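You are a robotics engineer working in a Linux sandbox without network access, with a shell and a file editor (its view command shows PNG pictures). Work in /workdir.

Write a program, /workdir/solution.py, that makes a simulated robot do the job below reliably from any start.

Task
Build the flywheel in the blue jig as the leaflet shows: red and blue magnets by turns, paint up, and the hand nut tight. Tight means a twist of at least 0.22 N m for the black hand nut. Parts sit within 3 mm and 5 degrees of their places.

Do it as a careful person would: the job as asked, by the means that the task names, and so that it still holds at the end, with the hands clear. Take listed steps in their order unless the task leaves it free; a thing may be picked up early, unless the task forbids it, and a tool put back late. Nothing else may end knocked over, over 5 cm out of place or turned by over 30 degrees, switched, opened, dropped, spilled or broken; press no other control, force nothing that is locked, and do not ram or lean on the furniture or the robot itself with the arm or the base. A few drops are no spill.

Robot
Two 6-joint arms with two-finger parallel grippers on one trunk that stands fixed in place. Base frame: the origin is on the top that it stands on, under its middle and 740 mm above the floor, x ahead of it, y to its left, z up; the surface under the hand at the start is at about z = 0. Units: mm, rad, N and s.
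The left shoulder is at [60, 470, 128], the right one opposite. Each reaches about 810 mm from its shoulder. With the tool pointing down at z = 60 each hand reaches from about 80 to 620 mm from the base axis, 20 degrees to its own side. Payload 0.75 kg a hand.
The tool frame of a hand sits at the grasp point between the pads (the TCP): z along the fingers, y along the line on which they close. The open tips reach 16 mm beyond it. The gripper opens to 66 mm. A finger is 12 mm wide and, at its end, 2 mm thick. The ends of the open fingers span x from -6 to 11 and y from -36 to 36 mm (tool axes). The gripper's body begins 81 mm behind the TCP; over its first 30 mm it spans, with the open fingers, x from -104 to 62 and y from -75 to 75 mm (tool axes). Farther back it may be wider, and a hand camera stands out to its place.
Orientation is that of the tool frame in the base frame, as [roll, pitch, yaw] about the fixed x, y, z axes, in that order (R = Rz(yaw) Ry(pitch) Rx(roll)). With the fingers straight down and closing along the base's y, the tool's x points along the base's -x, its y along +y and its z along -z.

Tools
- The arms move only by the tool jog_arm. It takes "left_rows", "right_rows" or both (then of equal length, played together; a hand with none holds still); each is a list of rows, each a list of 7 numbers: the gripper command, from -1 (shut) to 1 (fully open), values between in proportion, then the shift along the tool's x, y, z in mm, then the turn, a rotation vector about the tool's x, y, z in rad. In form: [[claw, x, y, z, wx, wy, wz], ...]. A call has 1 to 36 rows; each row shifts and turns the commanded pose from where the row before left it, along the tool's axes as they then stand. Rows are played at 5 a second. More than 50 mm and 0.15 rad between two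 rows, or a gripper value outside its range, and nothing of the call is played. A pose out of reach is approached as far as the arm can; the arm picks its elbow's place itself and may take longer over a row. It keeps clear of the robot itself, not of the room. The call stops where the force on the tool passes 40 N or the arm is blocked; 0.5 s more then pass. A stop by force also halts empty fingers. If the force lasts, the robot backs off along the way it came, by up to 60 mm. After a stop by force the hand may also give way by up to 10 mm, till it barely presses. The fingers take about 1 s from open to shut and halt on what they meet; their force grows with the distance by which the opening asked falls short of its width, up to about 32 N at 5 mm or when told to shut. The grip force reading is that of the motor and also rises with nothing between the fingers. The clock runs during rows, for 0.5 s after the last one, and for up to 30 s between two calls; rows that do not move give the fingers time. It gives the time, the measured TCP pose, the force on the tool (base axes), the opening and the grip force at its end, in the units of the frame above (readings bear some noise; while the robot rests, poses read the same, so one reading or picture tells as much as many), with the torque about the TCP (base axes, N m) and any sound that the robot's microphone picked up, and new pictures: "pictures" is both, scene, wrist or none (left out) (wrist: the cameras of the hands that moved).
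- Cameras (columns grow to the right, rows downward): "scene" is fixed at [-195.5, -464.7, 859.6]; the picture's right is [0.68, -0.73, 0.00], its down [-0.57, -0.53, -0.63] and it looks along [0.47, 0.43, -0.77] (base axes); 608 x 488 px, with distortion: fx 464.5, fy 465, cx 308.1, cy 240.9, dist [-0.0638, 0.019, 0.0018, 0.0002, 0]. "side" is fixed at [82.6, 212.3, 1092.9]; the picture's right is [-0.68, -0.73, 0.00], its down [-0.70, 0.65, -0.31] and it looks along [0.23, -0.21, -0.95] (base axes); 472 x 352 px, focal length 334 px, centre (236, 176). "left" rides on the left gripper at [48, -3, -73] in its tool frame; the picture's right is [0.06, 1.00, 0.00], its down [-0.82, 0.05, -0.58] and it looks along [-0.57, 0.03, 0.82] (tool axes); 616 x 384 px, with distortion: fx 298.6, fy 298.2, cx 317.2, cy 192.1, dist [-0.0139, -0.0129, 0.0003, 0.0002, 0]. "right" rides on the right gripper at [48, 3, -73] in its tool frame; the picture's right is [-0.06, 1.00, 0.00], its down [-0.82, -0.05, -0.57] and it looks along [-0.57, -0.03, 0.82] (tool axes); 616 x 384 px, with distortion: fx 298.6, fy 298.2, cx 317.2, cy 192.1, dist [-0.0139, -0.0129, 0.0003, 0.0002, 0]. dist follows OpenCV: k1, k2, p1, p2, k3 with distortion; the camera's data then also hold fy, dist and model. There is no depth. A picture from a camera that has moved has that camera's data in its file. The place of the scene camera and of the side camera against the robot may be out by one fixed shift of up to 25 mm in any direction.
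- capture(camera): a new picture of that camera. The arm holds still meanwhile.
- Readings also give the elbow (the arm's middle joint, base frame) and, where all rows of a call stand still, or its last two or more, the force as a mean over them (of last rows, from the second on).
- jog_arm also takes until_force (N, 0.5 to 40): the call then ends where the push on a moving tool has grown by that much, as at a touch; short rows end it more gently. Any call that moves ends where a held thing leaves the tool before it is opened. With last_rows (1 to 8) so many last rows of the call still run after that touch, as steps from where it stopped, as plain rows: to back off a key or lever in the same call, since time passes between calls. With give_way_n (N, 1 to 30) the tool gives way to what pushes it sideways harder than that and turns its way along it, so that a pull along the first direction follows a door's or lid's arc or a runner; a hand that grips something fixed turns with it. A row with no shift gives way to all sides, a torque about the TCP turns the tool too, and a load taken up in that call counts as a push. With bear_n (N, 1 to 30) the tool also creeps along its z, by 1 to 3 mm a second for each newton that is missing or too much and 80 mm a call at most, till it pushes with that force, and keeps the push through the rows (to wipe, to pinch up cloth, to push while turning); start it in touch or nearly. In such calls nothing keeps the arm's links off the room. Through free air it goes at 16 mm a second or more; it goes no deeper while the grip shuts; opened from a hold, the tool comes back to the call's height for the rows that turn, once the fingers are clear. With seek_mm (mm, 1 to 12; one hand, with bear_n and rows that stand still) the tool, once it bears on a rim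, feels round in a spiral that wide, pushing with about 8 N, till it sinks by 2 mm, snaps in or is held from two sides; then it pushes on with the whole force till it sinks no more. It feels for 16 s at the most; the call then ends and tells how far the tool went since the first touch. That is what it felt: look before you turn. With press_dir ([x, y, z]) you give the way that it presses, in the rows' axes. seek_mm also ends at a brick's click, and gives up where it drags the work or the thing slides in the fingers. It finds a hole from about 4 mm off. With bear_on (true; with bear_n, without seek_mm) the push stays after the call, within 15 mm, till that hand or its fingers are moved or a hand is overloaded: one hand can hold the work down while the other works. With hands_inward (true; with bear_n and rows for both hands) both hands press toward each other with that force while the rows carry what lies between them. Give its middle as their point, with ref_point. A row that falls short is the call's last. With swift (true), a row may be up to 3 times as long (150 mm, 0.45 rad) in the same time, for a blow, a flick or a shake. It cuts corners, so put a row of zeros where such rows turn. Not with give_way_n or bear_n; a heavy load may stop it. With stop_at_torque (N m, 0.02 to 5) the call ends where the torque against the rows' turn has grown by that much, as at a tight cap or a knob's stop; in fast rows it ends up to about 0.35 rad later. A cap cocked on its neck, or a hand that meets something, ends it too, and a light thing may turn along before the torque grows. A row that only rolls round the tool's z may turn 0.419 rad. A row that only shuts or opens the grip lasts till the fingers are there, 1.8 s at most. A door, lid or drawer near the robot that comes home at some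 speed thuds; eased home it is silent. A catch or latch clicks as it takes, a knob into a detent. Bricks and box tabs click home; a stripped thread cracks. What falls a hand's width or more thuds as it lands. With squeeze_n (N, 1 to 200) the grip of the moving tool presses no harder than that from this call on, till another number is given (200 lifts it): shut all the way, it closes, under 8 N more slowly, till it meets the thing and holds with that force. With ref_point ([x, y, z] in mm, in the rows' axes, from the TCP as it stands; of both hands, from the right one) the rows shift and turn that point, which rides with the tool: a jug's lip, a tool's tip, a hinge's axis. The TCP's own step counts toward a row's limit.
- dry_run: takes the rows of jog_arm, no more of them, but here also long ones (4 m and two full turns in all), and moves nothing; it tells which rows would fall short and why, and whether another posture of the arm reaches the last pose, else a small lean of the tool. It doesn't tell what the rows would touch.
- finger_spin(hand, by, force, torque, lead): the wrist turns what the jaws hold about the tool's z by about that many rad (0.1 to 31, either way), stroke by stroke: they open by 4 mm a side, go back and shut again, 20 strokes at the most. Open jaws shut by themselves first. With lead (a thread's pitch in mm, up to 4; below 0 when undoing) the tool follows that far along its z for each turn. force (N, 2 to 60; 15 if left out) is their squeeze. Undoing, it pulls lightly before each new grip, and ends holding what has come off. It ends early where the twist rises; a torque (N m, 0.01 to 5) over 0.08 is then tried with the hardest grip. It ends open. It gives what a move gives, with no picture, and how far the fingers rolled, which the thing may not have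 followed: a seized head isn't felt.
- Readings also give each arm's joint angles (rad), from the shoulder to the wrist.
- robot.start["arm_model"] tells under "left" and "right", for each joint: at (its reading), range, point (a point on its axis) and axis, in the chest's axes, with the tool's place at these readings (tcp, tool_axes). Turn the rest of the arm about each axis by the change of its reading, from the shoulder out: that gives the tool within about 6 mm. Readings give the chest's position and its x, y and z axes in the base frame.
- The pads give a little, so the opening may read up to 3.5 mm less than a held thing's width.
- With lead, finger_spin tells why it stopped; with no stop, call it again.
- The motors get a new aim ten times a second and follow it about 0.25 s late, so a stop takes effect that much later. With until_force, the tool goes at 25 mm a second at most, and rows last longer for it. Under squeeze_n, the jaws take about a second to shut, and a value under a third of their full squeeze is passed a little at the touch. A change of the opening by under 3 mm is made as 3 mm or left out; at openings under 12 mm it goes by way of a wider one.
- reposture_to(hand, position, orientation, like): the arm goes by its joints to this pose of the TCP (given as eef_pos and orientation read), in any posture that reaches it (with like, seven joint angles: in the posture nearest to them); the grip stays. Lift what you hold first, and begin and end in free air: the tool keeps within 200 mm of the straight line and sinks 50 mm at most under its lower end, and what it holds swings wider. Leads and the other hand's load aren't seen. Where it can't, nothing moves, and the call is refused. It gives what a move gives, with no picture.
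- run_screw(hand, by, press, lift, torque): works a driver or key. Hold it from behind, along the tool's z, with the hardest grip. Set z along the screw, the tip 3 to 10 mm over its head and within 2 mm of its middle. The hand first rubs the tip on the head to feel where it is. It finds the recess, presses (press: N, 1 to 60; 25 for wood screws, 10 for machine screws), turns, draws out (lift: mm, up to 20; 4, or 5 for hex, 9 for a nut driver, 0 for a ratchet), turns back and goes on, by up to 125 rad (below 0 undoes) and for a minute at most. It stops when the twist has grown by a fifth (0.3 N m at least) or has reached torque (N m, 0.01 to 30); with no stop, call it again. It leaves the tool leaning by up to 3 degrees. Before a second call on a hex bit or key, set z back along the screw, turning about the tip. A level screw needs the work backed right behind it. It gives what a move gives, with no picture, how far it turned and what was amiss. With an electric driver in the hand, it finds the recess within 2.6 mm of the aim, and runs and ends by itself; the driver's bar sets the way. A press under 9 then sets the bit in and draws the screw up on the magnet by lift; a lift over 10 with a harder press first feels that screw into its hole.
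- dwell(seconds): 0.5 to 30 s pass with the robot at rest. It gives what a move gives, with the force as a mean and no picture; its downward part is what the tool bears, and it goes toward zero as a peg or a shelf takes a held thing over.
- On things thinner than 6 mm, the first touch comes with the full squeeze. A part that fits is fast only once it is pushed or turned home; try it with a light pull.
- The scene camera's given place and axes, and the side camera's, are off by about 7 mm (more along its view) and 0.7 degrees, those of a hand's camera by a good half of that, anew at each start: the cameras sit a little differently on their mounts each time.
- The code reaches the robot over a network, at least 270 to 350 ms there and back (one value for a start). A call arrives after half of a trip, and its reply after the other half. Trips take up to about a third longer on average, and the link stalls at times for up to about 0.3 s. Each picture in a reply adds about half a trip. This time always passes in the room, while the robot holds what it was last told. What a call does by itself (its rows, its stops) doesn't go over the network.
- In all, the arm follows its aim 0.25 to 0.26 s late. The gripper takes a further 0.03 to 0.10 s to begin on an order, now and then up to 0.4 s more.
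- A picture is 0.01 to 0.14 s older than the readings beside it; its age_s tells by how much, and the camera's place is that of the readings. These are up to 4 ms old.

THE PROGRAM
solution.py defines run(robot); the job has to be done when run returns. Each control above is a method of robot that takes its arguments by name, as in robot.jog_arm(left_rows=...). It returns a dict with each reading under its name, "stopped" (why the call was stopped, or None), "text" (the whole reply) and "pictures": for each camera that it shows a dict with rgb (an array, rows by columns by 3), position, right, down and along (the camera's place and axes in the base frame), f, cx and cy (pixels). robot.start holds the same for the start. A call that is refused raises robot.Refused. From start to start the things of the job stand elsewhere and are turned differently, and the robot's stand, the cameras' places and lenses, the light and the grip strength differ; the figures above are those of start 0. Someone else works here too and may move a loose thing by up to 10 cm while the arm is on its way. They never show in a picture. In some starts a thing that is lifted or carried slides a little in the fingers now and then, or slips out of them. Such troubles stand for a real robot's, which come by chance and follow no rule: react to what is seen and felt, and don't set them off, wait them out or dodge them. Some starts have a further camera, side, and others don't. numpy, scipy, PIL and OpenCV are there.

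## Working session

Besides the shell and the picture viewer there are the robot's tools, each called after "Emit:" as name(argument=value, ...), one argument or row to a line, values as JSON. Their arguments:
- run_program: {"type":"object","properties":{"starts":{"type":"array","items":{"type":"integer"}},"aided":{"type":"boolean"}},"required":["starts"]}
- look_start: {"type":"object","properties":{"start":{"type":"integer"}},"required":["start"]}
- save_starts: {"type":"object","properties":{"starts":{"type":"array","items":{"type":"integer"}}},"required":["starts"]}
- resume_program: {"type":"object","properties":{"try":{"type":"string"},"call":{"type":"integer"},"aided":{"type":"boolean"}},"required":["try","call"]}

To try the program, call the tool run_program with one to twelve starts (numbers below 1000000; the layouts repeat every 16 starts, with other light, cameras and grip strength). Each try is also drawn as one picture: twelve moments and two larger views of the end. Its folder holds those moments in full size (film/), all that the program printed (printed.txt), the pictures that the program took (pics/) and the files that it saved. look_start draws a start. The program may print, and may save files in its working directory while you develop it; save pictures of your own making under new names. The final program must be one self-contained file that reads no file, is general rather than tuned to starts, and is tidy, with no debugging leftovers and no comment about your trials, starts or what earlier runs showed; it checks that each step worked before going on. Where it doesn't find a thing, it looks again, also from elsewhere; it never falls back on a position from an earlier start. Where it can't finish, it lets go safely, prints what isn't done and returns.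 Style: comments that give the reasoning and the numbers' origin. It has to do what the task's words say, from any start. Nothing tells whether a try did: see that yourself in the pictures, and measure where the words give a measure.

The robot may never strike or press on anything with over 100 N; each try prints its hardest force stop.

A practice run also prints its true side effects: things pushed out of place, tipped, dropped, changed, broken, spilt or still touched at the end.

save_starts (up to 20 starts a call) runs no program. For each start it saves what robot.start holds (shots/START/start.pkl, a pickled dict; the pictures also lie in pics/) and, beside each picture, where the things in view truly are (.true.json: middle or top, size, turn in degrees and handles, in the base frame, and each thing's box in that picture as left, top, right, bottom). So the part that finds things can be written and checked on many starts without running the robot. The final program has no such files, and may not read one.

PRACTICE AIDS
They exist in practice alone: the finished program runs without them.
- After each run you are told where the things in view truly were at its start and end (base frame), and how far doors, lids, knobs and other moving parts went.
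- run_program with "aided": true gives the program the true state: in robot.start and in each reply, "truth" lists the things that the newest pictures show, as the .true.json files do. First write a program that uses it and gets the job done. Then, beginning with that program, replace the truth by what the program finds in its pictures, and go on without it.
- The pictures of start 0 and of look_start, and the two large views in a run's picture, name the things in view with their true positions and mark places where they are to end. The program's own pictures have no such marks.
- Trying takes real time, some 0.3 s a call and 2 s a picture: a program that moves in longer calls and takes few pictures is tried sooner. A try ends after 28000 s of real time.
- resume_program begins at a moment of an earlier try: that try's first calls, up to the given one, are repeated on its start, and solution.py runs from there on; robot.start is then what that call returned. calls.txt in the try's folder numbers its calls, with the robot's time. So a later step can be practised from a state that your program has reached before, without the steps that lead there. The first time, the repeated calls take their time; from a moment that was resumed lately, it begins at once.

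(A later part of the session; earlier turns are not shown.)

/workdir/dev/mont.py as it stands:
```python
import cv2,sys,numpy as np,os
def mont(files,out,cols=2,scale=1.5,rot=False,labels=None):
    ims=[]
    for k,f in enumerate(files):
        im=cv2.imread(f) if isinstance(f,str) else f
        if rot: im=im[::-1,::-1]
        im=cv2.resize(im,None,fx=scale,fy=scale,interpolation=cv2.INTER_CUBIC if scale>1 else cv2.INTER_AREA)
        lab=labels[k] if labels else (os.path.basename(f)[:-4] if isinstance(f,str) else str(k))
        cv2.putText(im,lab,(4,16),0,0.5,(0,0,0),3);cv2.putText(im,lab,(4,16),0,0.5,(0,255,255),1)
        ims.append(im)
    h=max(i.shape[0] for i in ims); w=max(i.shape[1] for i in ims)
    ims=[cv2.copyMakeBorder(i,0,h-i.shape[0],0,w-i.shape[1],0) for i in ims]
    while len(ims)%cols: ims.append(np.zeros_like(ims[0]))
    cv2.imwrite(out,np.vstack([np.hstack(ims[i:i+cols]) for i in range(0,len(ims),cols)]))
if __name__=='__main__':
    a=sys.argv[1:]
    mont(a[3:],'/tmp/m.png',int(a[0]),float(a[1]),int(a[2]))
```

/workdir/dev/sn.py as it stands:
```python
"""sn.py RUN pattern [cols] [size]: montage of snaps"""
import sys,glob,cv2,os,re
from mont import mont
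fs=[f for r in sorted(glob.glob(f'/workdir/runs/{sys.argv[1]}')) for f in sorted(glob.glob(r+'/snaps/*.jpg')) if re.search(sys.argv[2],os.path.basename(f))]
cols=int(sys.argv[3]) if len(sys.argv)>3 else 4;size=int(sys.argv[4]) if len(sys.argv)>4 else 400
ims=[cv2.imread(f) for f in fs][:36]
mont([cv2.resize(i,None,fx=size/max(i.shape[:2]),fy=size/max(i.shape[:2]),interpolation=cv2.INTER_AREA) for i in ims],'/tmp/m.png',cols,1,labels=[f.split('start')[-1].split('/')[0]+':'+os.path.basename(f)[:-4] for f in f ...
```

```bash
cd /workdir; cat > dev/lg.sh <<'E'
#!/bin/bash
# lg.sh RUN [from_call] [to_call] [extra grep -v]
awk -v a=${2:-0} -v b=${3:-99999} '$1>=a && $1<=b' /workdir/runs/$1*/out.txt | grep -v " ~ " | grep -v "measure\|  part \| jig 0\| feel ${4}" | cut -c1-150
E
chmod +x dev/lg.sh; dev/lg.sh 014_start0; echo; dev/lg.sh 014_start8
```

```text
31 138 survey 27 views; jig (323.3 6.6 0.0 t0.0 h-0.1) [('m', '(9.8 -190.0 0.0 t0.0 h0.1)'), ('r', '(24.7 -335.6 0.0 t0.0 h0.1)')] leaflet (244.8 -14.
31 138 PART cup (131.7 104.0 -0.5 t0.0 h120.0) ('left', 0.9)
31 138 TROUBLE there is no clear way
32 170 PART cup (131.7 104.0 -0.5 t0.0 h120.0) ('left', 0.9)
32 170 TROUBLE there is no clear way
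33 171 PART cup (131.7 104.0 -0.5 t0.0 h120.0) ('left', 0.9)
33 171 TROUBLE there is no clear way
34 173 PART cup (131.7 104.0 -0.5 t0.0 h120.0) ('left', 0.9)
34 173 TROUBLE there is no clear way
35 174 PART cup (131.7 104.0 -0.5 t0.0 h120.0) ('left', 0.9)
35 174 TROUBLE there is no clear way
36 176 PART cup (131.7 104.0 -0.5 t0.0 h120.0) ('left', 0.9)
36 176 TROUBLE there is no clear way
37 178 PART cup (131.7 104.0 -0.5 t0.0 h120.0) ('left', 0.9)
37 178 TROUBLE there is no clear way
38 179 PART cup (131.7 104.0 -0.5 t0.0 h120.0) ('left', 0.9)
38 179 TROUBLE there is no clear way
39 181 PART cup (131.7 104.0 -0.5 t0.0 h120.0) ('left', 0.9)
39 181 TROUBLE there is no clear way
40 186 END cpu 48

29 131 survey 25 views; jig (319.1 11.6 0.0 t0.0 h0.1) [('m', '(9.5 -189.9 0.0 t0.0 h0.0)'), ('r', '(25.0 -334.8 0.0 t0.0 h-0.0)')] leaflet (218.4 7.3
29 131 PART cup (209.8 194.3 -0.5 t0.0 h115.0) ('left', 0.9)
30 166    fit cup 0.70 0.82 1.00 (210.5 196.0 -1.9 t0.4 h116.7) [0.7 1.6 -1.4|0.4 0.2 1.7]
30 166    plan cost 0.9 lean 10 opening 13.3 goal 1
31 169    fit cup 0.35 0.85 0.49 (210.0 195.9 -1.1 t0.9 h116.6) [-0.4 0.3 0.8|-1.2 0.0 -0.1]
34 173    grip 3.6 of 3.3 off [-1.2 -0.5 -0.7|-0.1 -0.0 0.1] moved [0.4 0.0 0.3|0.2 -0.1 0.7]
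35 175    deliver None
37 182    put down [0.7 0.1 -1.5|-0.2 -0.0 -0.1]
39 186 PART cup (135.7 196.9 53.2 t71.3 h105.6) None
40 189    fit cup 0.72 0.84 0.98 (143.4 188.2 -2.9 t1.1 h106.4) [3.6 7.0 -44.6|-69.8 -18.6 0.3]
40 189    plan cost 0.9 lean 10 opening 13.3 goal 1
41 192    fit cup 0.40 0.88 0.52 (142.1 188.6 -1.0 t0.9 h106.3) [-0.9 0.4 1.9|-0.2 1.1 -0.1]
44 197    grip 3.6 of 3.3 off [0.6 -0.1 0.1|0.0 0.0 0.2] moved [1.1 0.1 0.4|0.1 0.3 -0.3]
45 199    deliver ('cost 0.4', '(0.0 0.0 30.0 t0.0 h180.0)')
46 205    over [1.2 -1.5 67.6|-0.0 -0.4 -0.1]
47 208    over [-0.3 -1.7 11.5|-0.6 0.3 -0.2]
48 210    over [-0.1 1.9 6.3|0.1 -0.1 0.1]
49 212    over [0.2 0.1 8.7|0.2 -0.1 0.2]
50 213    entered [0.0 -1.0 5.2|-3.9 -0.6 -0.6] of 0
51 216    over [0.3 0.9 7.0|3.8 0.7 0.7]
52 218    over [0.5 -1.0 8.8|-0.1 0.1 -0.2]
53 220    entered [-0.2 -0.9 3.9|-2.3 -0.8 -0.4] of 0
54 222    over [0.2 1.0 8.5|1.7 0.2 0.4]
55 224    over [-0.6 -0.2 9.3|0.1 -0.3 -0.3]
56 226    entered [-0.0 -1.1 4.9|-3.3 -1.1 -0.6] of 0
57 228    over [-0.2 1.0 6.4|3.3 0.8 0.5]
58 230    over [-0.4 -1.2 8.4|0.2 0.2 -0.2]
59 232    entered [-0.7 -0.3 2.5|-0.1 -0.4 -0.1] of 0
60 234    over [0.4 0.4 8.7|-0.1 0.1 0.4]
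61 236    entered [-0.4 0.1 2.6|-0.6 0.7 -0.4] of 0
62 238    over [1.4 0.4 10.1|0.2 0.1 0.2]
63 240    entered [-0.2 -0.9 4.5|-4.1 -2.7 -0.5] of 0
63 240 TROUBLE the cup won't go in
65 243    deliver ('cost 0.4', '(0.0 0.0 30.0 t0.0 h180.0)')
66 246    over [0.9 0.3 64.0|2.9 1.0 0.6]
67 248    over [0.8 -0.8 10.0|0.1 -0.2 0.0]
68 250    entered [-0.4 0.2 1.2|-0.0 -0.1 -0.1] of 0
69 252    down [-0.0 -0.8 1.2|-0.3 -0.2 0.0] of 0.0
72 259 PART hub (471.1 57.3 -0.0 t0.0 h-130.2) ('left', 0.9)
73 264    fit hub 0.80 0.86 1.00 (469.1 56.0 -0.4 t0.3 h-131.2) [-1.9 -1.3 -0.4|0.1 0.3 -1.0]
73 264    plan cost 1.0 lean 10 opening 41 goal 0
74 267    fit hub 0.74 0.77 0.89 (468.6 56.8 -0.8 t0.5 h-131.2) [-0.5 0.7 -0.4|0.1 0.1 -0.1]
77 272    grip 30.4 of 31.0 off [0.0 0.3 1.1|-0.1 -0.1 0.0] moved [0.5 -0.6 0.7|0.1 0.2 -0.1]
78 274    deliver ('cost 0.3', '(0.0 0.0 34.0 t0.0 h0.0)')
80 287    over [0.5 0.4 64.3|0.3 0.2 0.2]
81 290    over [1.0 -1.0 26.5|-0.2 -0.2 0.1]
82 292    entered [-0.0 0.1 18.4|0.5 -0.1 0.2] of 18
83 294    down [0.1 0.0 0.2|0.4 0.1 -0.0] of 0.0
86 300 PART rivet (528.8 -276.9 -0.0 t0.0 h0.0) ('right', 1.5)
88 310    fit rivet 0.55 0.47 1.00 (527.2 -273.4 0.6 t0.3 h0.0) [-1.5 3.4 0.6|0.3 0.2 0.0]
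88 310    fit rivet 0.40 0.40 1.00 (552.3 -279.0 2.5 t79.8 h166.4) [13.0 0.4 -6.5|-108.4 12.9 129.8]
88 310    fit rivet 0.37 0.33 1.00 (534.0 -274.8 22.5 t179.2 h164.8) [5.3 2.2 0.5|73.3 164.3 1.2]
88 310    plan cost 1.6 lean 0 opening 21 goal 13
89 312    fit rivet 0.61 0.54 1.00 (526.8 -273.8 1.5 t0.5 h0.0) [-0.4 -0.4 0.9|0.2 0.1 0.0]
91 315    grip 9.6 of 11.0 off [0.6 1.1 0.2|-0.0 0.0 0.1] moved [0.3 -0.4 0.7|-0.2 0.2 -0.1]
92 317    deliver ('cost 1.5', 'spot (139.1 -13.7 0.0 t0.0 h100.0)')
95 329    put down [0.5 0.7 -0.6|0.1 -0.2 0.1]
97 333 PART rivet (139.7 -13.0 0.0 t0.0 h100.0) ('right', 1.5)
98 336    fit rivet 0.56 0.47 1.00 (139.5 -13.6 0.4 t0.5 h-0.0) [-0.3 -0.5 0.4|-0.1 -0.6 -100.0]
98 336    fit rivet 0.47 0.47 1.00 (133.5 11.8 2.0 t79.9 h-72.4) [-2.9 14.5 -7.1|-26.7 108.8 -133.4]
98 336    fit rivet 0.49 0.49 1.00 (139.3 -5.9 21.8 t179.7 h-99.3) [-0.4 7.2 -0.2|-43.6 174.6 0.4]
98 336    plan cost 1.6 lean 0 opening 21 goal 18
99 339    fit rivet 0.50 0.45 1.00 (139.6 -13.4 0.6 t0.6 h0.0) [0.1 0.2 0.2|0.1 -0.2 0.0]
102 343    grip 9.6 of 11.0 off [-0.1 -0.6 -0.3|0.1 -0.1 -0.0] moved [0.1 0.4 0.1|-0.1 0.0 0.1]
103 345    deliver ('cost 1.0', '(0.2 26.7 22.0 t0.0 h0.2)')
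104 350    over [1.1 -1.9 32.6|0.1 0.5 -0.4]
105 352    over [-1.2 2.2 24.2|0.6 0.5 -0.2]
106 354    over [0.4 0.5 20.6|-0.0 -0.2 0.2]
107 356    entered [-0.1 0.2 10.4|0.5 -0.9 -0.1] of 12
108 358    down [-0.9 -0.2 2.7|-0.2 0.2 -0.1] of 2.5
111 363 PART rivet (350.4 -449.2 -0.0 t0.0 h0.0) ('right', 1.1)
112 369    fit rivet 0.67 0.58 1.00 (352.0 -449.5 0.5 t0.5 h-0.0) [1.7 -0.3 0.5|0.4 0.3 -0.0]
112 369    fit rivet 0.46 0.43 1.00 (378.6 -452.4 2.3 t80.1 h170.8) [17.5 -1.4 -6.7|-111.2 8.9 132.2]
112 369    fit rivet 0.42 0.39 1.00 (360.0 -449.3 22.6 t179.4 h28.9) [9.6 -0.2 0.6|178.4 -18.6 0.2]
112 369    plan cost 1.2 lean 0 opening 21 goal 13
113 373    fit rivet 0.59 0.51 1.00 (351.3 -449.0 1.4 t0.5 h-0.0) [-0.7 0.5 0.8|0.1 -0.0 -0.0]
115 376    grip 9.6 of 11.0 off [0.1 -0.5 0.1|0.1 0.1 0.1] moved [0.1 -0.0 0.3|-0.1 -0.1 0.0]
116 378    deliver ('cost 2.2', '(0.3 -27.3 22.0 t0.0 h105.2)')
117 385    over [-1.7 -0.0 35.1|0.1 -0.3 -0.0]
118 387    over [-1.2 0.3 21.8|-0.4 0.2 -0.1]
119 389    entered [0.1 4.2 17.3|-1.0 0.5 -0.1] of 12
120 391    over [0.2 1.3 20.3|1.5 -0.2 -0.1]
121 393    over [-1.1 -0.4 20.7|0.7 1.2 -0.3]
122 395    entered [0.3 1.1 13.7|0.4 -0.6 0.2] of 12
123 397    down [-0.6 1.4 5.2|0.1 -0.1 0.3] of 4.5
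126 403 PART cage (263.7 346.0 -0.0 t0.0 h0.0) ('left', 1.9)
128 412    fit cage 0.66 0.59 1.00 (264.0 344.6 -0.8 t0.6 h1.6) [0.4 -1.4 -0.8|0.0 0.6 1.6]
128 412    plan cost 2.0 lean 0 opening 12 goal 7
129 416    fit cage 0.33 0.53 0.40 (263.9 344.4 -1.3 t1.7 h1.5) [0.1 -0.1 -0.6|-0.6 1.0 -0.1]
131 419    grip 1.6 of 2.0 off [0.3 -0.4 -0.6|-0.1 0.2 -0.1] moved [0.2 -0.3 0.4|0.3 0.0 0.3]
132 421    deliver ('cost 2.0', '(-0.3 0.4 34.0 t0.0 h-45.0)')
133 427    over [1.4 -0.0 46.4|0.3 0.1 -0.0]
134 429    over [-0.5 -0.8 32.0|0.0 -0.1 -0.0]
135 432    entered [0.1 -0.1 26.6|-0.2 -0.1 -0.0] of 25
136 434    down [0.2 0.0 7.7|-0.2 -0.1 0.1] of 6.0
139 440 PART red magnet (234.1 -103.1 -0.0 t0.0 h-129.6) ('right', 1.9)
141 450    fit red magnet 0.62 0.85 1.00 (233.1 -103.1 0.2 t0.4 h-125.8) [-1.1 0.1 0.2|-0.3 -0.1 3.8]
141 450    plan cost 1.9 lean 10 opening 16.2 goal 0
142 452    fit red magnet 0.52 0.77 1.00 (232.9 -103.2 0.2 t0.5 h-125.9) [-0.2 -0.1 0.0|-0.1 -0.0 -0.1]
144 455    grip 5.2 of 6.2 off [-0.1 -0.3 -0.2|0.1 0.1 0.1] moved [0.1 -0.0 0.7|0.1 -0.1 -0.1]
145 457    deliver ('cost 2.0', '(48.1 0.4 35.5 t0.0 h0.0)')
146 466    over [0.3 0.4 39.7|-0.1 0.8 0.2]
147 468    over [-0.4 -0.5 30.8|-0.2 -0.2 -0.1]
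148 470    entered [0.2 -0.1 24.6|0.0 -0.5 -0.0] of 23.5
149 472    down [0.5 0.0 13.3|0.3 -0.2 -0.1] of 12.0
152 477 PART red magnet (394.2 -149.8 5.0 t0.0 h0.0) ('right', 3.0)
153 481    fit red magnet 0.73 0.83 1.00 (393.0 -151.3 5.5 t0.6 h-0.1) [-1.0 -1.5 0.5|-0.0 0.6 -0.1]
153 481    plan cost 3.0 lean 20 opening 16.2 goal 0
154 483    fit red magnet 0.70 0.81 1.00 (393.3 -150.9 6.4 t0.7 h-0.0) [0.3 0.3 0.9|0.3 0.1 0.1]
157 488    grip 5.2 of 6.2 off [-1.3 -0.6 -0.8|0.2 -0.3 0.1] moved [0.1 0.1 0.8|0.0 0.0 -0.0]
158 490    deliver ('cost 3.0', '(-0.3 48.8 35.5 t0.0 h90.0)')
159 497    over [-0.1 1.0 45.7|0.4 -0.0 -0.3]
160 499    over [-0.0 -0.6 31.0|0.1 -0.1 0.3]
161 501    entered [0.1 0.2 21.8|-0.2 -0.0 -0.3] of 23.5
162 503    down [0.9 0.3 13.7|0.1 0.1 -0.1] of 13.5
165 508 PART blue magnet (353.7 -216.6 -0.0 t0.0 h0.0) ('right', 5.5)
167 521    fit blue magnet 0.81 0.85 1.00 (352.1 -206.4 5.6 t0.4 h-0.0) [-1.7 10.2 5.6|-0.1 -0.4 -0.0]
167 521    plan cost 5.5 lean 30 opening 16.2 goal 0
168 529    fit blue magnet 0.67 0.72 1.00 (352.4 -208.4 6.1 t0.2 h-0.0) [0.3 -2.0 0.4|-0.0 0.2 0.0]
171 533    grip 5.2 of 6.2 off [0.6 1.3 0.4|-0.1 0.0 0.3] moved [-0.3 -0.5 0.1|-0.0 -0.0 -0.0]
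172 535    deliver ('cost 4.5', '(33.9 34.6 35.5 t0.0 h45.0)')
173 541    over [2.5 1.0 39.1|-0.1 -0.1 -0.3]
174 543    over [0.0 -1.5 31.2|-0.3 0.3 -0.5]
175 545    entered [-0.6 -0.1 23.1|-0.0 -0.1 -0.2] of 23.5
176 546    down [-0.7 -0.4 11.1|0.0 -0.0 -0.1] of 13.0
179 552 PART liner (435.0 385.7 -0.0 t0.0 h0.0) ('left', 1.8)
181 562    fit liner 0.87 0.71 1.00 (435.4 384.4 -1.8 t0.6 h0.0) [0.3 -1.3 -1.8|-0.2 -0.5 0.0]
181 562    plan cost 1.9 lean 0 opening 17.4 goal 22
182 566    fit liner 0.59 0.64 0.42 (434.9 384.7 -0.3 t1.5 h0.0) [-0.6 0.4 1.5|-0.7 -0.6 -0.0]
184 569    grip 6.5 of 7.4 off [-0.7 -0.4 -0.6|-0.1 -0.4 0.2] moved [0.1 -0.2 0.6|0.3 0.1 -0.2]
185 571    deliver ('cost 2.4', '(-0.3 0.4 45.5 t0.0 h-30.0)')
186 577    over [1.0 -1.9 31.9|0.1 0.8 -0.4]
187 579    over [0.8 0.1 16.4|0.3 0.4 0.1]
188 581    entered [0.9 -0.2 10.5|1.9 -2.4 0.0] of 9.5
189 583    down [0.5 -0.3 3.8|-0.3 -0.4 -0.1] of 1.0
192 589 PART bar (462.2 -121.9 -0.0 t0.0 h127.7) ('right', 0.1)
194 600    fit bar 0.75 0.77 1.00 (461.6 -122.6 2.1 t0.2 h126.4) [-0.6 -0.6 2.1|-0.1 -0.2 -1.4]
194 600    plan cost 0.1 lean 0 opening 34 goal 0
195 603    fit bar 0.82 0.91 0.83 (462.0 -123.4 1.4 t0.2 h126.3) [0.4 -0.8 -0.7|0.1 -0.1 -0.0]
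197 606    grip 23.4 of 24.0 off [0.1 -0.3 -0.5|0.2 -0.5 0.2] moved [0.4 0.0 0.5|0.0 0.2 -0.1]
198 608    deliver ('cost 0.0', '(0.0 0.0 61.5 t0.0 h90.0)')
199 613    over [-0.6 -0.2 39.1|-0.5 -0.1 0.1]
200 615    over [-0.6 0.2 28.4|0.0 0.5 -0.3]
201 617    entered [1.0 -0.1 23.9|0.1 -0.6 -0.2] of 18.5
202 619    over [-0.4 0.3 24.5|-0.4 -0.1 -0.0]
203 621    entered [-0.0 1.1 24.9|0.5 0.0 0.0] of 18.5
204 622    over [-0.7 0.1 28.8|0.1 0.2 0.1]
205 625    entered [2.1 1.3 24.8|0.1 -0.3 0.0] of 18.5
206 626    over [-0.1 -0.9 26.5|-0.5 0.1 0.2]
207 628    entered [0.1 -0.0 17.5|-0.1 -0.2 -0.1] of 18.5
208 630    down [1.6 -0.1 1.2|0.1 -0.4 0.0] of 0.0
211 636 PART nut (534.4 -383.5 -0.0 t0.0 h45.0) ('right', 0.1)
212 642    fit nut 0.65 0.83 1.00 (533.8 -384.4 2.3 t0.5 h37.8) [-0.7 -0.9 2.3|-0.2 -0.5 -7.2]
212 642    plan cost 0.2 lean 0 opening 44.5 goal 2
213 645    fit nut 0.66 0.84 1.00 (533.3 -384.1 2.4 t0.7 h37.9) [-0.6 0.2 0.1|0.4 -0.2 0.2]
216 649    grip 31.2 of 34.5 off [-0.7 0.8 0.1|-0.2 0.1 -0.1] moved [-0.2 -0.8 -0.0|0.3 -0.2 0.2]
217 651    deliver ('cost 0.1', '(0.0 0.0 73.5 t0.0 h120.0)')
218 658    over [2.9 -1.0 22.8|0.1 -0.1 -0.5]
219 660    over [-0.1 0.5 16.8|0.2 0.3 0.1]
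220 662    entered [0.4 0.8 12.3|0.3 -0.5 -0.1] of 6.5
221 664    over [-0.6 0.1 13.6|-0.4 -0.1 -0.0]
222 666    entered [-0.3 1.6 12.4|0.8 -0.1 -0.1] of 6.5
223 668    over [0.2 -0.8 14.7|-0.1 -0.1 -0.1]
224 670    entered [0.4 -0.6 11.2|-0.2 0.2 -0.1] of 6.5
225 672    over [-0.2 0.7 18.9|0.1 0.1 0.2]
226 674    entered [-0.2 0.4 12.0|0.6 -0.4 0.0] of 6.5
227 676    over [-0.6 0.8 14.1|0.1 -0.1 -0.0]
228 678    entered [0.7 3.1 12.1|0.3 -0.3 0.1] of 6.5
229 680    over [-0.7 0.1 13.8|-0.1 -0.1 0.1]
230 682    entered [0.2 -0.4 11.2|0.5 -0.2 0.1] of 6.5
230 682 TROUBLE the nut won't go in
232 685    deliver ('cost 0.1', '(0.0 0.0 73.5 t0.0 h120.0)')
233 686    over [0.2 -0.7 27.6|0.3 -0.1 -0.2]
234 688    over [1.0 0.4 17.9|0.4 -0.4 0.1]
235 691    entered [0.2 -0.3 11.6|0.1 -0.0 0.0] of 6.5
236 693    over [0.4 -0.2 13.8|-0.4 0.0 0.0]
237 695    entered [0.7 0.4 12.3|0.7 -0.5 0.0] of 6.5
238 697    over [-0.1 -0.1 14.4|-0.0 0.1 0.0]
239 699    entered [0.7 1.2 11.8|0.4 -0.1 0.1] of 6.5
240 701    over [0.4 -0.4 13.2|-0.2 0.0 0.1]
241 703    entered [-0.3 -0.5 10.7|0.2 -0.1 -0.2] of 6.5
242 705    over [-0.3 -0.6 16.6|0.1 -0.0 -0.2]
243 707    entered [1.2 1.9 12.3|0.3 -0.2 0.1] of 6.5
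244 709    over [0.4 0.2 15.6|0.0 -0.1 -0.2]
245 711    entered [0.4 -0.5 11.3|0.5 -0.2 -0.1] of 6.5
245 711 TROUBLE the nut won't go in
247 714    deliver ('cost 0.0', '(0.0 0.0 73.5 t0.0 h120.0)')
248 716    over [0.1 0.8 27.4|0.6 -0.2 0.2]
249 718    over [0.5 0.7 20.0|0.6 -0.2 -0.2]
250 720    entered [0.9 0.7 12.4|0.3 -0.4 -0.1] of 6.5
251 722    over [-0.2 -0.2 14.1|-0.4 -0.0 0.0]
252 724    entered [0.1 1.5 12.4|0.7 -0.2 0.0] of 6.5
253 726    over [-0.4 0.1 14.7|0.2 0.0 -0.0]
254 728    entered [0.4 0.9 11.9|0.0 -0.2 0.1] of 6.5
255 730    over [0.1 0.4 17.1|0.2 -0.1 0.2]
256 732    entered [-1.2 0.4 12.1|0.8 -0.4 0.1] of 6.5
257 734    over [-0.1 -0.9 15.1|-0.4 0.1 -0.1]
258 736    entered [0.6 1.9 11.9|0.5 -0.0 -0.3] of 6.5
259 738    over [-0.3 -0.3 13.7|-0.1 0.0 0.0]
260 740    entered [0.2 -0.5 11.1|0.6 -0.3 -0.0] of 6.5
260 740 TROUBLE the nut won't go in
262 743    deliver ('cost 0.0', '(0.0 0.0 73.5 t0.0 h120.0)')
263 744    over [-0.2 0.9 27.4|0.7 0.1 0.1]
264 746    over [0.8 0.0 16.5|0.3 -0.1 -0.3]
265 748    entered [0.5 0.5 12.0|0.2 -0.4 -0.1] of 6.5
267 756 END cpu 78
```

```bash
cd /workdir; dev/lg.sh 014_start9 | grep -v "  fit rivet.* t[0-9][0-9]" | cut -c1-120 | head -90; grep -n "truth" runs/014_start9/out.txt | tail -12
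```

```text
30 137 survey 26 views; jig (325.4 -95.8 0.0 t0.0 h-0.9) [('m', '(9.8 -190.0 0.0 t0.0 h-0.0)'), ('r', '(24.8 -335.2 0.0 
30 137 PART cup (390.1 325.9 -0.5 t0.0 h65.0) ('left', 0.6)
31 172    fit cup 0.70 0.80 0.97 (391.8 326.1 1.9 t0.4 h64.8) [1.9 0.3 2.4|-0.1 0.4 -0.2]
31 172    plan cost 0.6 lean 0 opening 13.3 goal (146.8 1.9 0.0 t0.0 h20.0)
32 176    fit cup 0.64 0.85 0.66 (391.3 326.9 2.7 t1.0 h64.8) [-0.8 1.0 0.8|-0.8 -1.0 0.1]
34 180    grip 3.5 of 3.3 off [-1.0 0.2 -0.7|0.1 0.1 -0.1] moved [-0.2 -0.0 0.5|0.1 -0.1 0.5]
35 182    deliver ('cost 0.5', 'spot (146.8 1.9 0.0 t0.0 h20.0)')
37 190    put down [1.0 -1.0 0.3|-0.5 -0.1 0.2]
39 194 PART cup (147.8 1.0 0.0 t0.0 h20.0) ('right', 0.5)
41 204    fit cup 0.44 0.88 0.97 (148.0 2.8 0.2 t0.7 h20.3) [0.2 2.0 0.2|-0.7 -0.2 0.3]
41 204    plan cost 0.5 lean 10 opening 13.3 goal 0
42 208    fit cup 0.34 0.92 0.69 (147.4 2.2 0.4 t0.1 h20.4) [-0.6 -0.8 0.2|0.6 0.1 0.1]
45 213    grip 3.5 of 3.3 off [2.4 -0.2 0.1|0.1 0.5 -0.1] moved [0.3 0.0 -0.2|0.1 0.1 0.4]
46 215    deliver None
48 221    put down [-1.6 0.8 -1.7|0.1 -0.1 -0.2]
50 226 PART cup (110.7 -147.6 53.0 t70.6 h36.3) None
51 229    fit cup 0.50 0.93 1.00 (116.2 -134.8 1.8 t0.5 h38.2) [3.0 -2.9 -39.9|69.5 -9.4 1.6]
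51 229    plan cost 0.5 lean 10 opening 13.3 goal 0
52 232    fit cup 0.34 0.92 0.66 (115.1 -135.3 1.5 t0.2 h38.3) [-1.1 -0.7 -0.3|0.6 -0.2 0.1]
55 237    grip 3.5 of 3.3 off [-0.2 -0.3 0.9|0.0 0.1 -0.1] moved [0.1 0.1 -0.4|-0.0 -0.1 -0.1]
56 240    deliver ('cost 0.3', '(0.0 0.0 30.0 t0.0 h0.0)')
57 244    over [-0.4 0.5 66.9|0.2 -0.4 0.1]
58 247    over [0.9 -0.8 9.6|0.2 0.2 -0.0]
59 249    entered [-0.4 -0.2 1.2|0.2 0.2 -0.5] of 0
60 251    down [0.3 0.8 1.0|0.0 -0.4 -0.2] of 0.0
63 258 PART hub (315.4 118.2 -0.0 t0.0 h-99.6) ('right', 3.0)
64 266    fit hub 0.59 0.71 1.00 (314.9 119.6 -1.6 t0.2 h19.3) [-0.7 1.4 -1.6|-0.2 -0.2 118.8]
64 266    plan cost 3.2 lean 20 opening 41 goal 0
65 269    fit hub 0.58 0.73 0.92 (314.4 119.9 -1.8 t0.2 h19.3) [-0.4 0.3 -0.1|-0.2 0.4 0.0]
67 272    grip 30.4 of 31.0 off [-0.4 0.5 0.9|0.0 -0.1 -0.2] moved [-0.4 -0.0 0.8|0.0 -0.0 -0.0]
68 274    deliver ('cost 0.9', '(0.0 0.0 34.0 t0.0 h0.0)')
69 280    over [0.7 -1.9 57.9|-0.8 0.5 -0.9]
70 282    over [0.3 0.1 26.0|0.3 -0.4 0.2]
71 284    entered [0.8 0.1 19.4|0.1 0.0 -0.1] of 18
72 286    down [1.0 -0.0 0.2|-0.0 -0.2 0.0] of 0.0
75 292 PART rivet (286.2 -228.1 -0.0 t0.0 h0.0) ('right', 2.4)
76 298    fit rivet 0.84 0.73 1.00 (286.6 -227.8 -0.0 t0.4 h-0.0) [0.3 0.2 -0.0|0.3 -0.2 -0.0]
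76 298    plan cost 2.4 lean 10 opening 21 goal 18
77 301    fit rivet 0.82 0.79 1.00 (286.7 -227.6 0.3 t0.8 h-0.0) [0.1 0.1 0.3|0.5 0.0 0.0]
80 305    grip 9.8 of 11.0 off [-0.4 -0.2 0.4|0.0 0.0 -0.2] moved [1.0 1.0 0.2|-0.1 -0.0 0.3]
81 308    deliver ('cost 1.9', '(0.5 26.9 22.0 t0.0 h0.0)')
82 314    over [0.4 2.0 34.6|1.1 -0.9 -0.0]
83 316    over [0.9 -0.8 21.9|-1.1 0.4 -0.1]
84 319    entered [0.9 5.4 10.8|11.0 -1.0 -0.1] of 12
85 322    down [-0.5 1.0 11.1|0.3 -0.3 -0.1] of 11.0
88 328 PART rivet (221.2 -354.1 -0.0 t0.0 h0.0) ('right', 1.1)
89 334    fit rivet 0.56 0.45 1.00 (222.1 -355.6 -0.3 t0.9 h0.0) [1.0 -1.4 -0.3|-0.5 0.7 0.0]
89 334    plan cost 1.2 lean 0 opening 21 goal 10
90 338    fit rivet 0.63 0.53 1.00 (221.6 -355.2 0.5 t0.3 h-0.0) [-0.5 0.3 0.7|0.5 -0.4 -0.0]
93 342    grip 9.8 of 11.0 off [-1.4 -0.2 -0.4|-0.1 -0.3 0.2] moved [0.2 -0.0 0.2|0.1 0.1 0.0]
94 344    deliver ('cost 1.8', '(0.6 -27.1 22.0 t0.0 h60.0)')
95 350    over [-0.0 -0.1 34.9|-0.5 -0.2 0.4]
96 352    over [-0.3 0.3 21.8|-0.3 -0.2 0.1]
97 354    entered [-0.0 1.3 12.4|0.9 0.0 -0.1] of 12
98 356    down [-0.8 -0.8 8.4|-0.1 0.0 -0.1] of 8.0
101 362 PART cage (98.5 174.6 -0.0 t0.0 h16.9) ('right', 3.5)
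102 367    fit cage 0.66 0.67 1.00 (101.9 177.8 -1.7 t0.7 h16.4) [3.3 3.3 -1.7|-0.7 -0.3 -0.5]
102 367    plan cost 3.7 lean 20 opening 12 goal 0
103 370    fit cage 0.36 0.59 0.45 (101.3 176.7 -1.2 t0.8 h16.6) [-0.7 -1.2 0.5|0.4 -0.5 0.2]
106 375    grip 1.6 of 2.0 off [2.8 0.9 2.8|0.0 0.3 -0.2] moved [-0.5 0.3 0.1|-0.1 -0.1 0.0]
107 377    deliver ('cost 2.7', 'spot (130.3 -102.9 0.0 t0.0 h0.0)')
107 377 TROUBLE there is no clear way
109 380    deliver ('cost 2.7', 'spot (130.3 -102.9 0.0 t0.0 h0.0)')
109 380 TROUBLE there is no clear way
111 383    deliver ('cost 2.7', 'spot (130.3 -102.9 0.0 t0.0 h0.0)')
111 383 TROUBLE there is no clear way
113 385    deliver ('cost 2.7', 'spot (130.3 -102.9 0.0 t0.0 h0.0)')
113 385 TROUBLE there is no clear way
115 388    deliver ('cost 2.7', 'spot (130.3 -102.9 0.0 t0.0 h0.0)')
115 388 TROUBLE there is no clear way
117 391    deliver ('cost 2.7', 'spot (130.3 -102.9 0.0 t0.0 h0.0)')
117 391 TROUBLE there is no clear way
119 394    deliver ('cost 2.7', 'spot (130.3 -102.9 0.0 t0.0 h0.0)')
119 394 TROUBLE there is no clear way
121 396    deliver ('cost 2.7', 'spot (130.3 -102.9 0.0 t0.0 h0.0)')
121 396 TROUBLE there is no clear way
123 399    deliver ('cost 2.7', 'spot (130.3 -102.9 0.0 t0.0 h0.0)')
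123 399 TROUBLE there is no clear way
124 407 END cpu 57
272:106 375 ~       truth magnet cage [92.0, 179.0, 13.0] yaw -116.0 tilt 0
274:107 377 ~       truth magnet cage [92.0, 181.0, 42.0] yaw -115.0 tilt 0
280:108 379 ~       truth magnet cage [92.0, 181.0, 43.0] yaw -115.0 tilt 1
281:109 380 ~       truth magnet cage [92.0, 181.0, 55.0] yaw -116.0 tilt 1
285:111 383 ~       truth magnet cage [92.0, 181.0, 53.0] yaw -115.0 tilt 1
289:112 384 ~       truth magnet cage [92.0, 181.0, 54.0] yaw -115.0 tilt 1
290:113 385 ~       truth magnet cage [92.0, 182.0, 58.0] yaw -116.0 tilt 1
294:115 388 ~       truth magnet cage [92.0, 183.0, 58.0] yaw -116.0 tilt 1
298:117 391 ~       truth magnet cage [92.0, 183.0, 60.0] yaw -116.0 tilt 1
302:118 392 ~       truth magnet cage [92.0, 183.0, 61.0] yaw -116.0 tilt 1
309:123 399 ~       truth magnet cage [92.0, 184.0, 65.0] yaw -116.0 tilt 1
313:124 407 ~       truth magnet cage [98.0, 182.0, 13.0] yaw -116.0 tilt 0
```

```bash
cd /workdir; dev/lg.sh 014_start11 | grep -v "  fit rivet.* t[0-9][0-9]\| over \|plan cost" | cut -c1-120 
```

```text
31 141 survey 27 views; jig (321.9 -92.5 0.0 t0.0 h-0.0) [('m', '(9.8 -189.8 0.0 t0.0 h0.0)'), ('r', '(24.5 -334.6 0.0 t
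31 141 PART cup (234.4 53.8 -0.5 t0.0 h170.0) ('right', 2.3)
33 181    fit cup 0.63 0.74 0.97 (234.0 54.1 0.3 t0.8 h171.9) [-0.1 0.3 0.8|0.3 0.7 1.9]
34 185    fit cup 0.55 0.83 0.67 (233.5 54.0 0.6 t0.9 h171.8) [-0.6 0.2 0.3|-1.1 -0.4 -0.1]
37 189    grip 3.7 of 3.3 off [0.1 -1.5 0.9|0.4 -0.1 0.1] moved [0.7 -0.1 0.2|0.1 0.0 -0.5]
38 191    deliver ('cost 0.3', '(0.0 0.0 30.0 t0.0 h180.0)')
41 203    entered [-0.2 0.6 1.8|0.3 0.2 0.0] of 0
42 204    down [-0.1 0.6 1.6|0.2 0.1 -0.0] of 0.0
45 211 PART hub (466.7 -122.1 -0.0 t0.0 h-91.9) ('right', 0.1)
46 215    fit hub 0.74 0.71 1.00 (466.0 -121.8 -1.2 t0.2 h-90.7) [-0.7 0.4 -1.2|-0.2 0.2 1.2]
47 218    fit hub 0.63 0.59 0.93 (465.8 -121.5 -1.3 t0.0 h-90.7) [-0.3 0.3 -0.1|0.1 -0.2 -0.0]
50 223    grip 30.4 of 31.0 off [1.1 0.1 0.4|0.2 0.2 0.1] moved [-0.5 -0.5 0.0|-0.1 0.0 0.0]
51 225    deliver ('cost 0.0', '(0.0 0.0 34.0 t0.0 h0.0)')
54 236    entered [0.0 0.4 17.8|-0.2 -0.1 0.1] of 18
55 238    down [0.2 0.5 0.3|0.1 -0.1 0.4] of 0.0
58 245 PART rivet (195.3 -214.6 -0.0 t0.0 h0.0) ('right', 1.1)
59 249    fit rivet 0.64 0.59 1.00 (196.3 -213.9 0.6 t0.4 h-0.1) [1.0 0.7 0.6|-0.4 0.1 -0.1]
60 252    fit rivet 0.48 0.51 1.00 (196.3 -214.0 1.5 t0.4 h-0.1) [-0.0 -0.2 0.9|0.4 0.3 -0.0]
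62 256    grip 9.4 of 11.0 off [-0.5 -0.6 -1.0|-0.1 -0.0 0.3] moved [-0.0 0.3 0.3|-0.1 -0.1 -0.0]
63 258    deliver ('cost 1.1', '(0.1 27.3 22.0 t0.0 h0.4)')
67 270    entered [0.1 -0.1 13.6|-0.4 -1.4 -0.1] of 12
68 272    down [-0.3 -0.4 3.8|-0.1 -0.0 0.0] of 4.0
71 278 PART rivet (170.3 -56.2 -0.0 t0.0 h0.0) ('right', 1.1)
72 284    fit rivet 0.57 0.53 1.00 (172.1 -57.0 0.2 t1.0 h0.0) [1.6 -0.7 0.2|-0.4 -0.9 0.0]
73 288    fit rivet 0.58 0.62 1.00 (172.2 -56.5 0.2 t0.2 h0.0) [0.3 0.3 -0.1|0.6 0.9 -0.0]
75 291    grip 9.4 of 11.0 off [0.1 -0.1 -0.3|0.2 -0.0 0.1] moved [0.1 -0.0 0.4|0.0 0.1 -0.0]
76 293    deliver ('cost 2.3', '(0.4 -26.7 22.0 t0.0 h30.4)')
79 302    entered [0.0 3.3 17.5|1.4 -0.2 0.1] of 12
83 310    entered [1.4 1.9 17.5|1.3 -0.6 0.1] of 12
86 316    entered [1.7 1.0 17.5|-0.4 0.1 0.1] of 12
89 322    entered [-0.4 1.4 13.0|0.9 -0.9 0.1] of 12
90 324    down [0.2 1.1 6.9|-0.0 0.2 0.2] of 5.5
93 330 PART cage (186.3 259.5 -0.0 t0.0 h22.5) ('left', 2.9)
95 340    fit cage 0.67 0.64 1.00 (186.5 260.6 1.2 t0.4 h22.1) [0.2 1.0 1.2|0.4 -0.1 -0.4]
96 343    fit cage 0.46 0.65 0.56 (186.4 260.9 0.9 t0.5 h21.8) [-0.1 0.3 -0.3|0.2 0.0 -0.3]
98 346    grip 1.6 of 2.0 off [-0.0 -0.4 0.3|0.1 0.1 0.1] moved [0.3 -0.4 0.3|0.1 0.0 0.1]
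99 349    deliver ('cost 2.8', '(-0.2 -0.1 34.0 t0.0 h90.1)')
104 364    entered [-0.0 -2.5 33.3|-0.6 -0.3 -0.1] of 25
106 368    entered [0.7 -0.4 26.4|-1.1 0.3 -0.0] of 25
107 370    down [0.9 1.7 10.6|-0.2 -0.0 0.1] of 2.5
110 377 PART red magnet (311.7 -254.8 5.0 t0.0 h0.0) ('right', 1.4)
112 388    fit red magnet 0.57 0.79 1.00 (311.4 -254.5 5.5 t0.2 h0.5) [-0.3 0.2 0.6|0.1 0.1 0.5]
113 390    fit red magnet 0.65 0.74 1.00 (311.1 -255.0 6.2 t0.0 h0.4) [-0.3 -0.4 0.7|-0.1 -0.1 -0.1]
116 395    grip 5.1 of 6.2 off [-0.9 -1.0 -0.5|0.2 -0.1 0.0] moved [0.4 0.6 0.4|0.1 0.2 -0.1]
117 397    deliver ('cost 1.2', '(48.2 -0.0 35.5 t0.0 h0.1)')
122 413    entered [0.5 0.7 25.1|0.3 -0.0 -0.0] of 23.5
123 415    down [1.8 1.6 24.1|0.8 -0.6 0.3] of 13.0
126 421 PART red magnet (354.3 -255.8 5.0 t0.0 h0.0) ('right', 1.6)
127 425    fit red magnet 0.57 0.78 1.00 (353.2 -254.7 5.2 t0.2 h0.3) [-1.0 1.1 0.2|0.1 0.2 0.3]
127 425    fit red magnet 0.00 0.00 0.00 (363.0 -281.0 8.0 t90.0 h0.0) [21.9 -25.2 -7.8|0.0 90.0 0.0]
127 425    fit red magnet 0.00 0.00 0.00 (387.0 -281.0 10.4 t90.0 h0.0) [21.9 -25.2 -7.8|-0.0 -90.0 -0.0]
127 425    fit red magnet 0.18 0.47 1.00 (353.0 -260.7 29.4 t179.1 h179.4) [-1.4 -4.8 0.4|-179.9 4.5 1.4]
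128 427    fit red magnet 0.56 0.70 1.00 (353.2 -254.7 5.6 t0.4 h0.0) [0.0 0.0 0.5|0.0 0.1 -0.2]
130 431    grip 5.1 of 6.2 off [-0.3 -0.4 -0.5|-0.1 -0.1 -0.1] moved [-0.8 0.1 0.5|0.2 0.1 0.2]
131 433    deliver ('cost 1.5', '(-0.2 48.3 35.5 t0.0 h90.1)')
134 444    entered [-0.2 0.5 25.0|-0.0 0.1 0.0] of 23.5
135 446    down [3.1 1.9 23.2|1.0 -0.6 -0.1] of 12.5
138 452 PART blue magnet (311.9 -311.0 5.0 t0.0 h0.0) ('right', 1.5)
139 458    fit blue magnet 0.79 0.78 1.00 (311.3 -310.5 5.6 t0.3 h0.5) [-0.6 0.5 0.6|0.0 0.3 0.5]
140 460    fit blue magnet 0.79 0.75 1.00 (311.1 -310.8 6.2 t0.2 h0.3) [-0.2 -0.3 0.6|0.0 -0.1 -0.2]
142 463    grip 5.1 of 6.2 off [0.0 -1.2 0.0|0.1 0.1 -0.3] moved [0.3 0.5 0.7|-0.0 0.1 0.1]
143 466    deliver ('cost 2.1', '(34.0 34.2 35.5 t0.0 h45.1)')
146 475    entered [1.6 0.1 24.8|0.1 0.4 0.2] of 23.5
147 477    down [2.4 0.6 24.4|0.7 -0.4 -0.2] of 13.5
150 482 PART liner (588.2 -40.5 -0.0 t0.0 h0.0) None
151 489    fit liner 0.51 0.48 1.00 (583.9 -40.6 -3.5 t0.4 h0.0) [-4.2 -0.1 -3.5|0.1 0.4 0.0]
151 489 TROUBLE the liner can't be reached
152 492 PART liner (583.9 -40.6 -3.5 t0.4 h0.0) None
153 494    fit liner 0.53 0.51 1.00 (584.0 -40.5 -3.6 t0.2 h-0.0) [0.1 0.1 -0.1|-0.2 -0.2 -0.0]
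153 494 TROUBLE the liner can't be reached
154 497 PART liner (584.0 -40.5 -3.6 t0.2 h-0.0) None
155 500    fit liner 0.54 0.50 1.00 (583.8 -40.9 -3.8 t0.4 h-0.0) [-0.2 -0.3 -0.2|-0.0 0.3 -0.0]
155 500 TROUBLE the liner can't be reached
156 503 PART liner (583.8 -40.9 -3.8 t0.4 h-0.0) None
157 506    fit liner 0.52 0.52 1.00 (584.0 -40.3 -4.0 t0.5 h-0.0) [0.3 0.5 -0.3|-0.1 0.1 0.0]
157 506 TROUBLE the liner can't be reached
158 509 PART liner (584.0 -40.3 -4.0 t0.5 h-0.0) None
159 512    fit liner 0.50 0.48 1.00 (587.4 -37.8 -7.7 t0.5 h0.1) [3.3 2.6 -3.7|-0.3 -0.4 0.1]
159 512 TROUBLE the liner can't be reached
160 515 PART liner (587.4 -37.8 -7.7 t0.5 h0.1) None
161 518    fit liner 0.53 0.48 1.00 (587.8 -37.1 -8.1 t0.5 h0.2) [0.3 0.7 -0.4|-0.1 -0.3 0.1]
161 518 TROUBLE the liner can't be reached
162 521 PART liner (587.8 -37.1 -8.1 t0.5 h0.2) None
163 524    fit liner 0.55 0.50 1.00 (584.4 -40.3 -4.4 t0.4 h0.1) [-3.3 -3.2 3.7|0.3 0.4 -0.1]
163 524 TROUBLE the liner can't be reached
164 527 PART liner (584.4 -40.3 -4.4 t0.4 h0.1) None
165 530    fit liner 0.53 0.51 1.00 (584.3 -40.1 -4.4 t0.7 h0.0) [-0.1 0.2 0.0|0.3 0.4 -0.1]
165 530 TROUBLE the liner can't be reached
166 533 PART liner (584.3 -40.1 -4.4 t0.7 h0.0) None
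167 536    fit liner 0.53 0.49 1.00 (583.7 -40.3 -4.2 t0.9 h-0.1) [-0.5 -0.2 0.1|0.2 0.2 -0.1]
167 536 TROUBLE the liner can't be reached
168 542 END cpu 72
```

```bash
cd /workdir; grep "check\|TROUBLE" runs/014_start1[012]/out.txt | grep -v "can't be" | cut -c10-170; cd dev; python3 sn.py '014_start11' 'check' 3 520
```

```text
start10/out.txt:47 214    check jig 0.92 [0.1 -0.0 0.1|-0.4 -0.1 0.0] part 0.43 0.83 0.98 [-0.1 0.1 -0.3|-0.1 -0.2 -0.2]
start10/out.txt:61 252    check jig 0.88 [0.2 -0.2 -0.6|0.2 0.2 0.0] part 0.72 0.85 1.00 [-0.1 0.1 -0.3|-0.2 -0.3 -0.2]
start10/out.txt:73 283    check jig 0.83 [0.3 -0.7 -0.4|-0.0 0.0 -0.1] part 0.82 0.77 1.00 [-0.0 -0.8 2.0|0.4 -0.3 -0.2]
start10/out.txt:85 315    check jig 0.84 [0.3 -0.2 -0.2|-0.1 0.2 0.0] part 0.86 0.82 1.00 [0.0 -1.1 2.5|1.1 -0.3 -0.2]
start10/out.txt:101 361    check jig 0.59 [-0.2 -0.1 -0.1|-0.3 -0.6 -0.1] part 0.33 0.40 1.00 [0.0 0.5 2.7|0.1 -0.5 0.6]
start10/out.txt:114 396    check jig 0.70 [-0.1 0.4 -0.3|-0.2 -0.2 0.2] part 0.63 0.81 1.00 [-0.3 -1.5 2.7|-0.2 0.6 -0.6]
start10/out.txt:126 424    check jig 0.61 [0.4 0.0 -0.5|-0.3 -0.1 -0.0] part 0.59 0.78 1.00 [0.7 0.6 2.2|1.6 -0.4 -2.9]
start10/out.txt:138 456    check jig 0.65 [0.2 0.2 -0.5|-0.2 0.1 -0.1] part 0.66 0.78 1.00 [-0.2 0.1 0.8|0.5 0.9 0.0]
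start10/out.txt:141 470 TROUBLE the liner has gone
start11/out.txt:45 211    check jig 0.89 [-0.2 -0.3 -0.0|-0.0 0.1 -0.0] part 0.63 0.77 0.96 [-0.2 -0.1 0.6|0.7 -0.5 0.1]
start11/out.txt:58 245    check jig 0.78 [0.0 -0.0 -0.3|-0.2 0.3 0.1] part 0.51 0.79 1.00 [0.3 0.3 0.1|0.3 0.1 0.4]
start11/out.txt:71 278    check jig 0.55 [-0.3 -0.7 -0.1|0.2 0.2 -0.6] part 0.68 0.59 1.00 [1.4 -1.7 14.4|0.4 0.4 0.4]
start11/out.txt:93 330    check jig 0.69 [-0.3 -0.3 -0.2|0.2 -0.1 -0.3] part 0.84 0.76 1.00 [0.5 -1.0 3.0|1.4 0.2 0.4]
start11/out.txt:110 377    check jig 0.61 [-0.2 -0.4 0.0|0.1 -0.5 -0.2] part 0.40 0.29 0.92 [0.4 0.7 16.7|-2.8 0.5 -0.1]
start11/out.txt:126 421    check jig 0.49 [-0.7 -0.3 0.2|-0.7 -0.4 -0.3] part 0.54 0.49 1.00 [-1.5 0.1 0.1|0.7 1.2 2.3]
start11/out.txt:138 452    check jig 0.46 [-0.5 0.3 -0.3|0.1 -0.1 -0.3] part 0.44 0.29 1.00 [1.5 -0.4 2.1|-0.3 0.3 1.1]
start11/out.txt:150 482    check jig 0.43 [-0.7 -0.3 -0.8|-0.4 -0.2 -0.1] part 0.55 0.53 1.00 [0.9 -1.3 -0.2|-1.6 1.6 -3.0]
start12/out.txt:52 218    check jig 0.85 [-0.2 0.2 -0.3|-0.0 -0.1 -0.1] part 0.51 0.72 0.98 [0.4 0.1 1.0|-0.8 0.2 0.1]
start12/out.txt:67 253    check jig 0.75 [-0.3 -0.2 -0.4|-0.1 -0.3 0.1] part 0.56 0.76 1.00 [-0.3 0.4 -0.3|0.1 0.6 0.5]
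start12/out.txt:85 303    check jig 0.68 [0.0 -0.8 -0.3|0.4 0.0 0.5] part 0.80 0.00 0.00 [0.0 2.3 16.0|0.0 0.0 0.5]
start12/out.txt:111 362    check jig 0.56 [-0.0 -0.9 -0.6|0.4 -0.0 0.0] part 0.30 0.20 1.00 [-1.3 2.3 -0.1|0.4 -0.2 0.5]
start12/out.txt:137 432    check jig 0.55 [-0.1 -0.0 -0.4|0.3 0.2 -0.0] part 0.47 0.34 1.00 [-0.8 -1.9 8.6|-1.8 0.7 -1.6]
start12/out.txt:155 475 TROUBLE the red magnet won't go in
start12/out.txt:176 516    check jig 0.44 [-0.3 -0.4 -0.4|0.1 -0.3 -0.4] part 0.45 0.57 1.00 [1.4 1.7 5.2|-0.4 -0.5 1.0]
start12/out.txt:194 557    check jig 0.43 [0.6 -0.7 -0.4|0.3 -0.1 -0.3] part 0.51 0.62 1.00 [-1.1 1.3 3.5|2.6 1.8 -0.4]
start12/out.txt:209 593    check jig 0.47 [0.2 -0.7 -0.0|0.2 -0.1 -0.3] part 0.55 0.61 1.00 [0.2 1.4 5.8|-0.4 -0.0 1.3]
start12/out.txt:225 641    check jig 0.48 [0.4 -0.2 -0.4|0.4 -0.3 -0.2] part 0.88 0.80 1.00 [0.1 -0.5 7.9|-4.4 2.3 0.1]
start12/out.txt:231 659 TROUBLE the arm stopped: stopped in row 6 (right hand): the held thing left the tool; the commanded pose is now the measured one
start12/out.txt:249 700    check jig 0.33 [0.7 1.4 0.1|-0.8 0.8 0.2] part 0.87 0.87 1.00 [-1.3 -2.4 6.3|-3.6 -0.2 -0.4]
8
```

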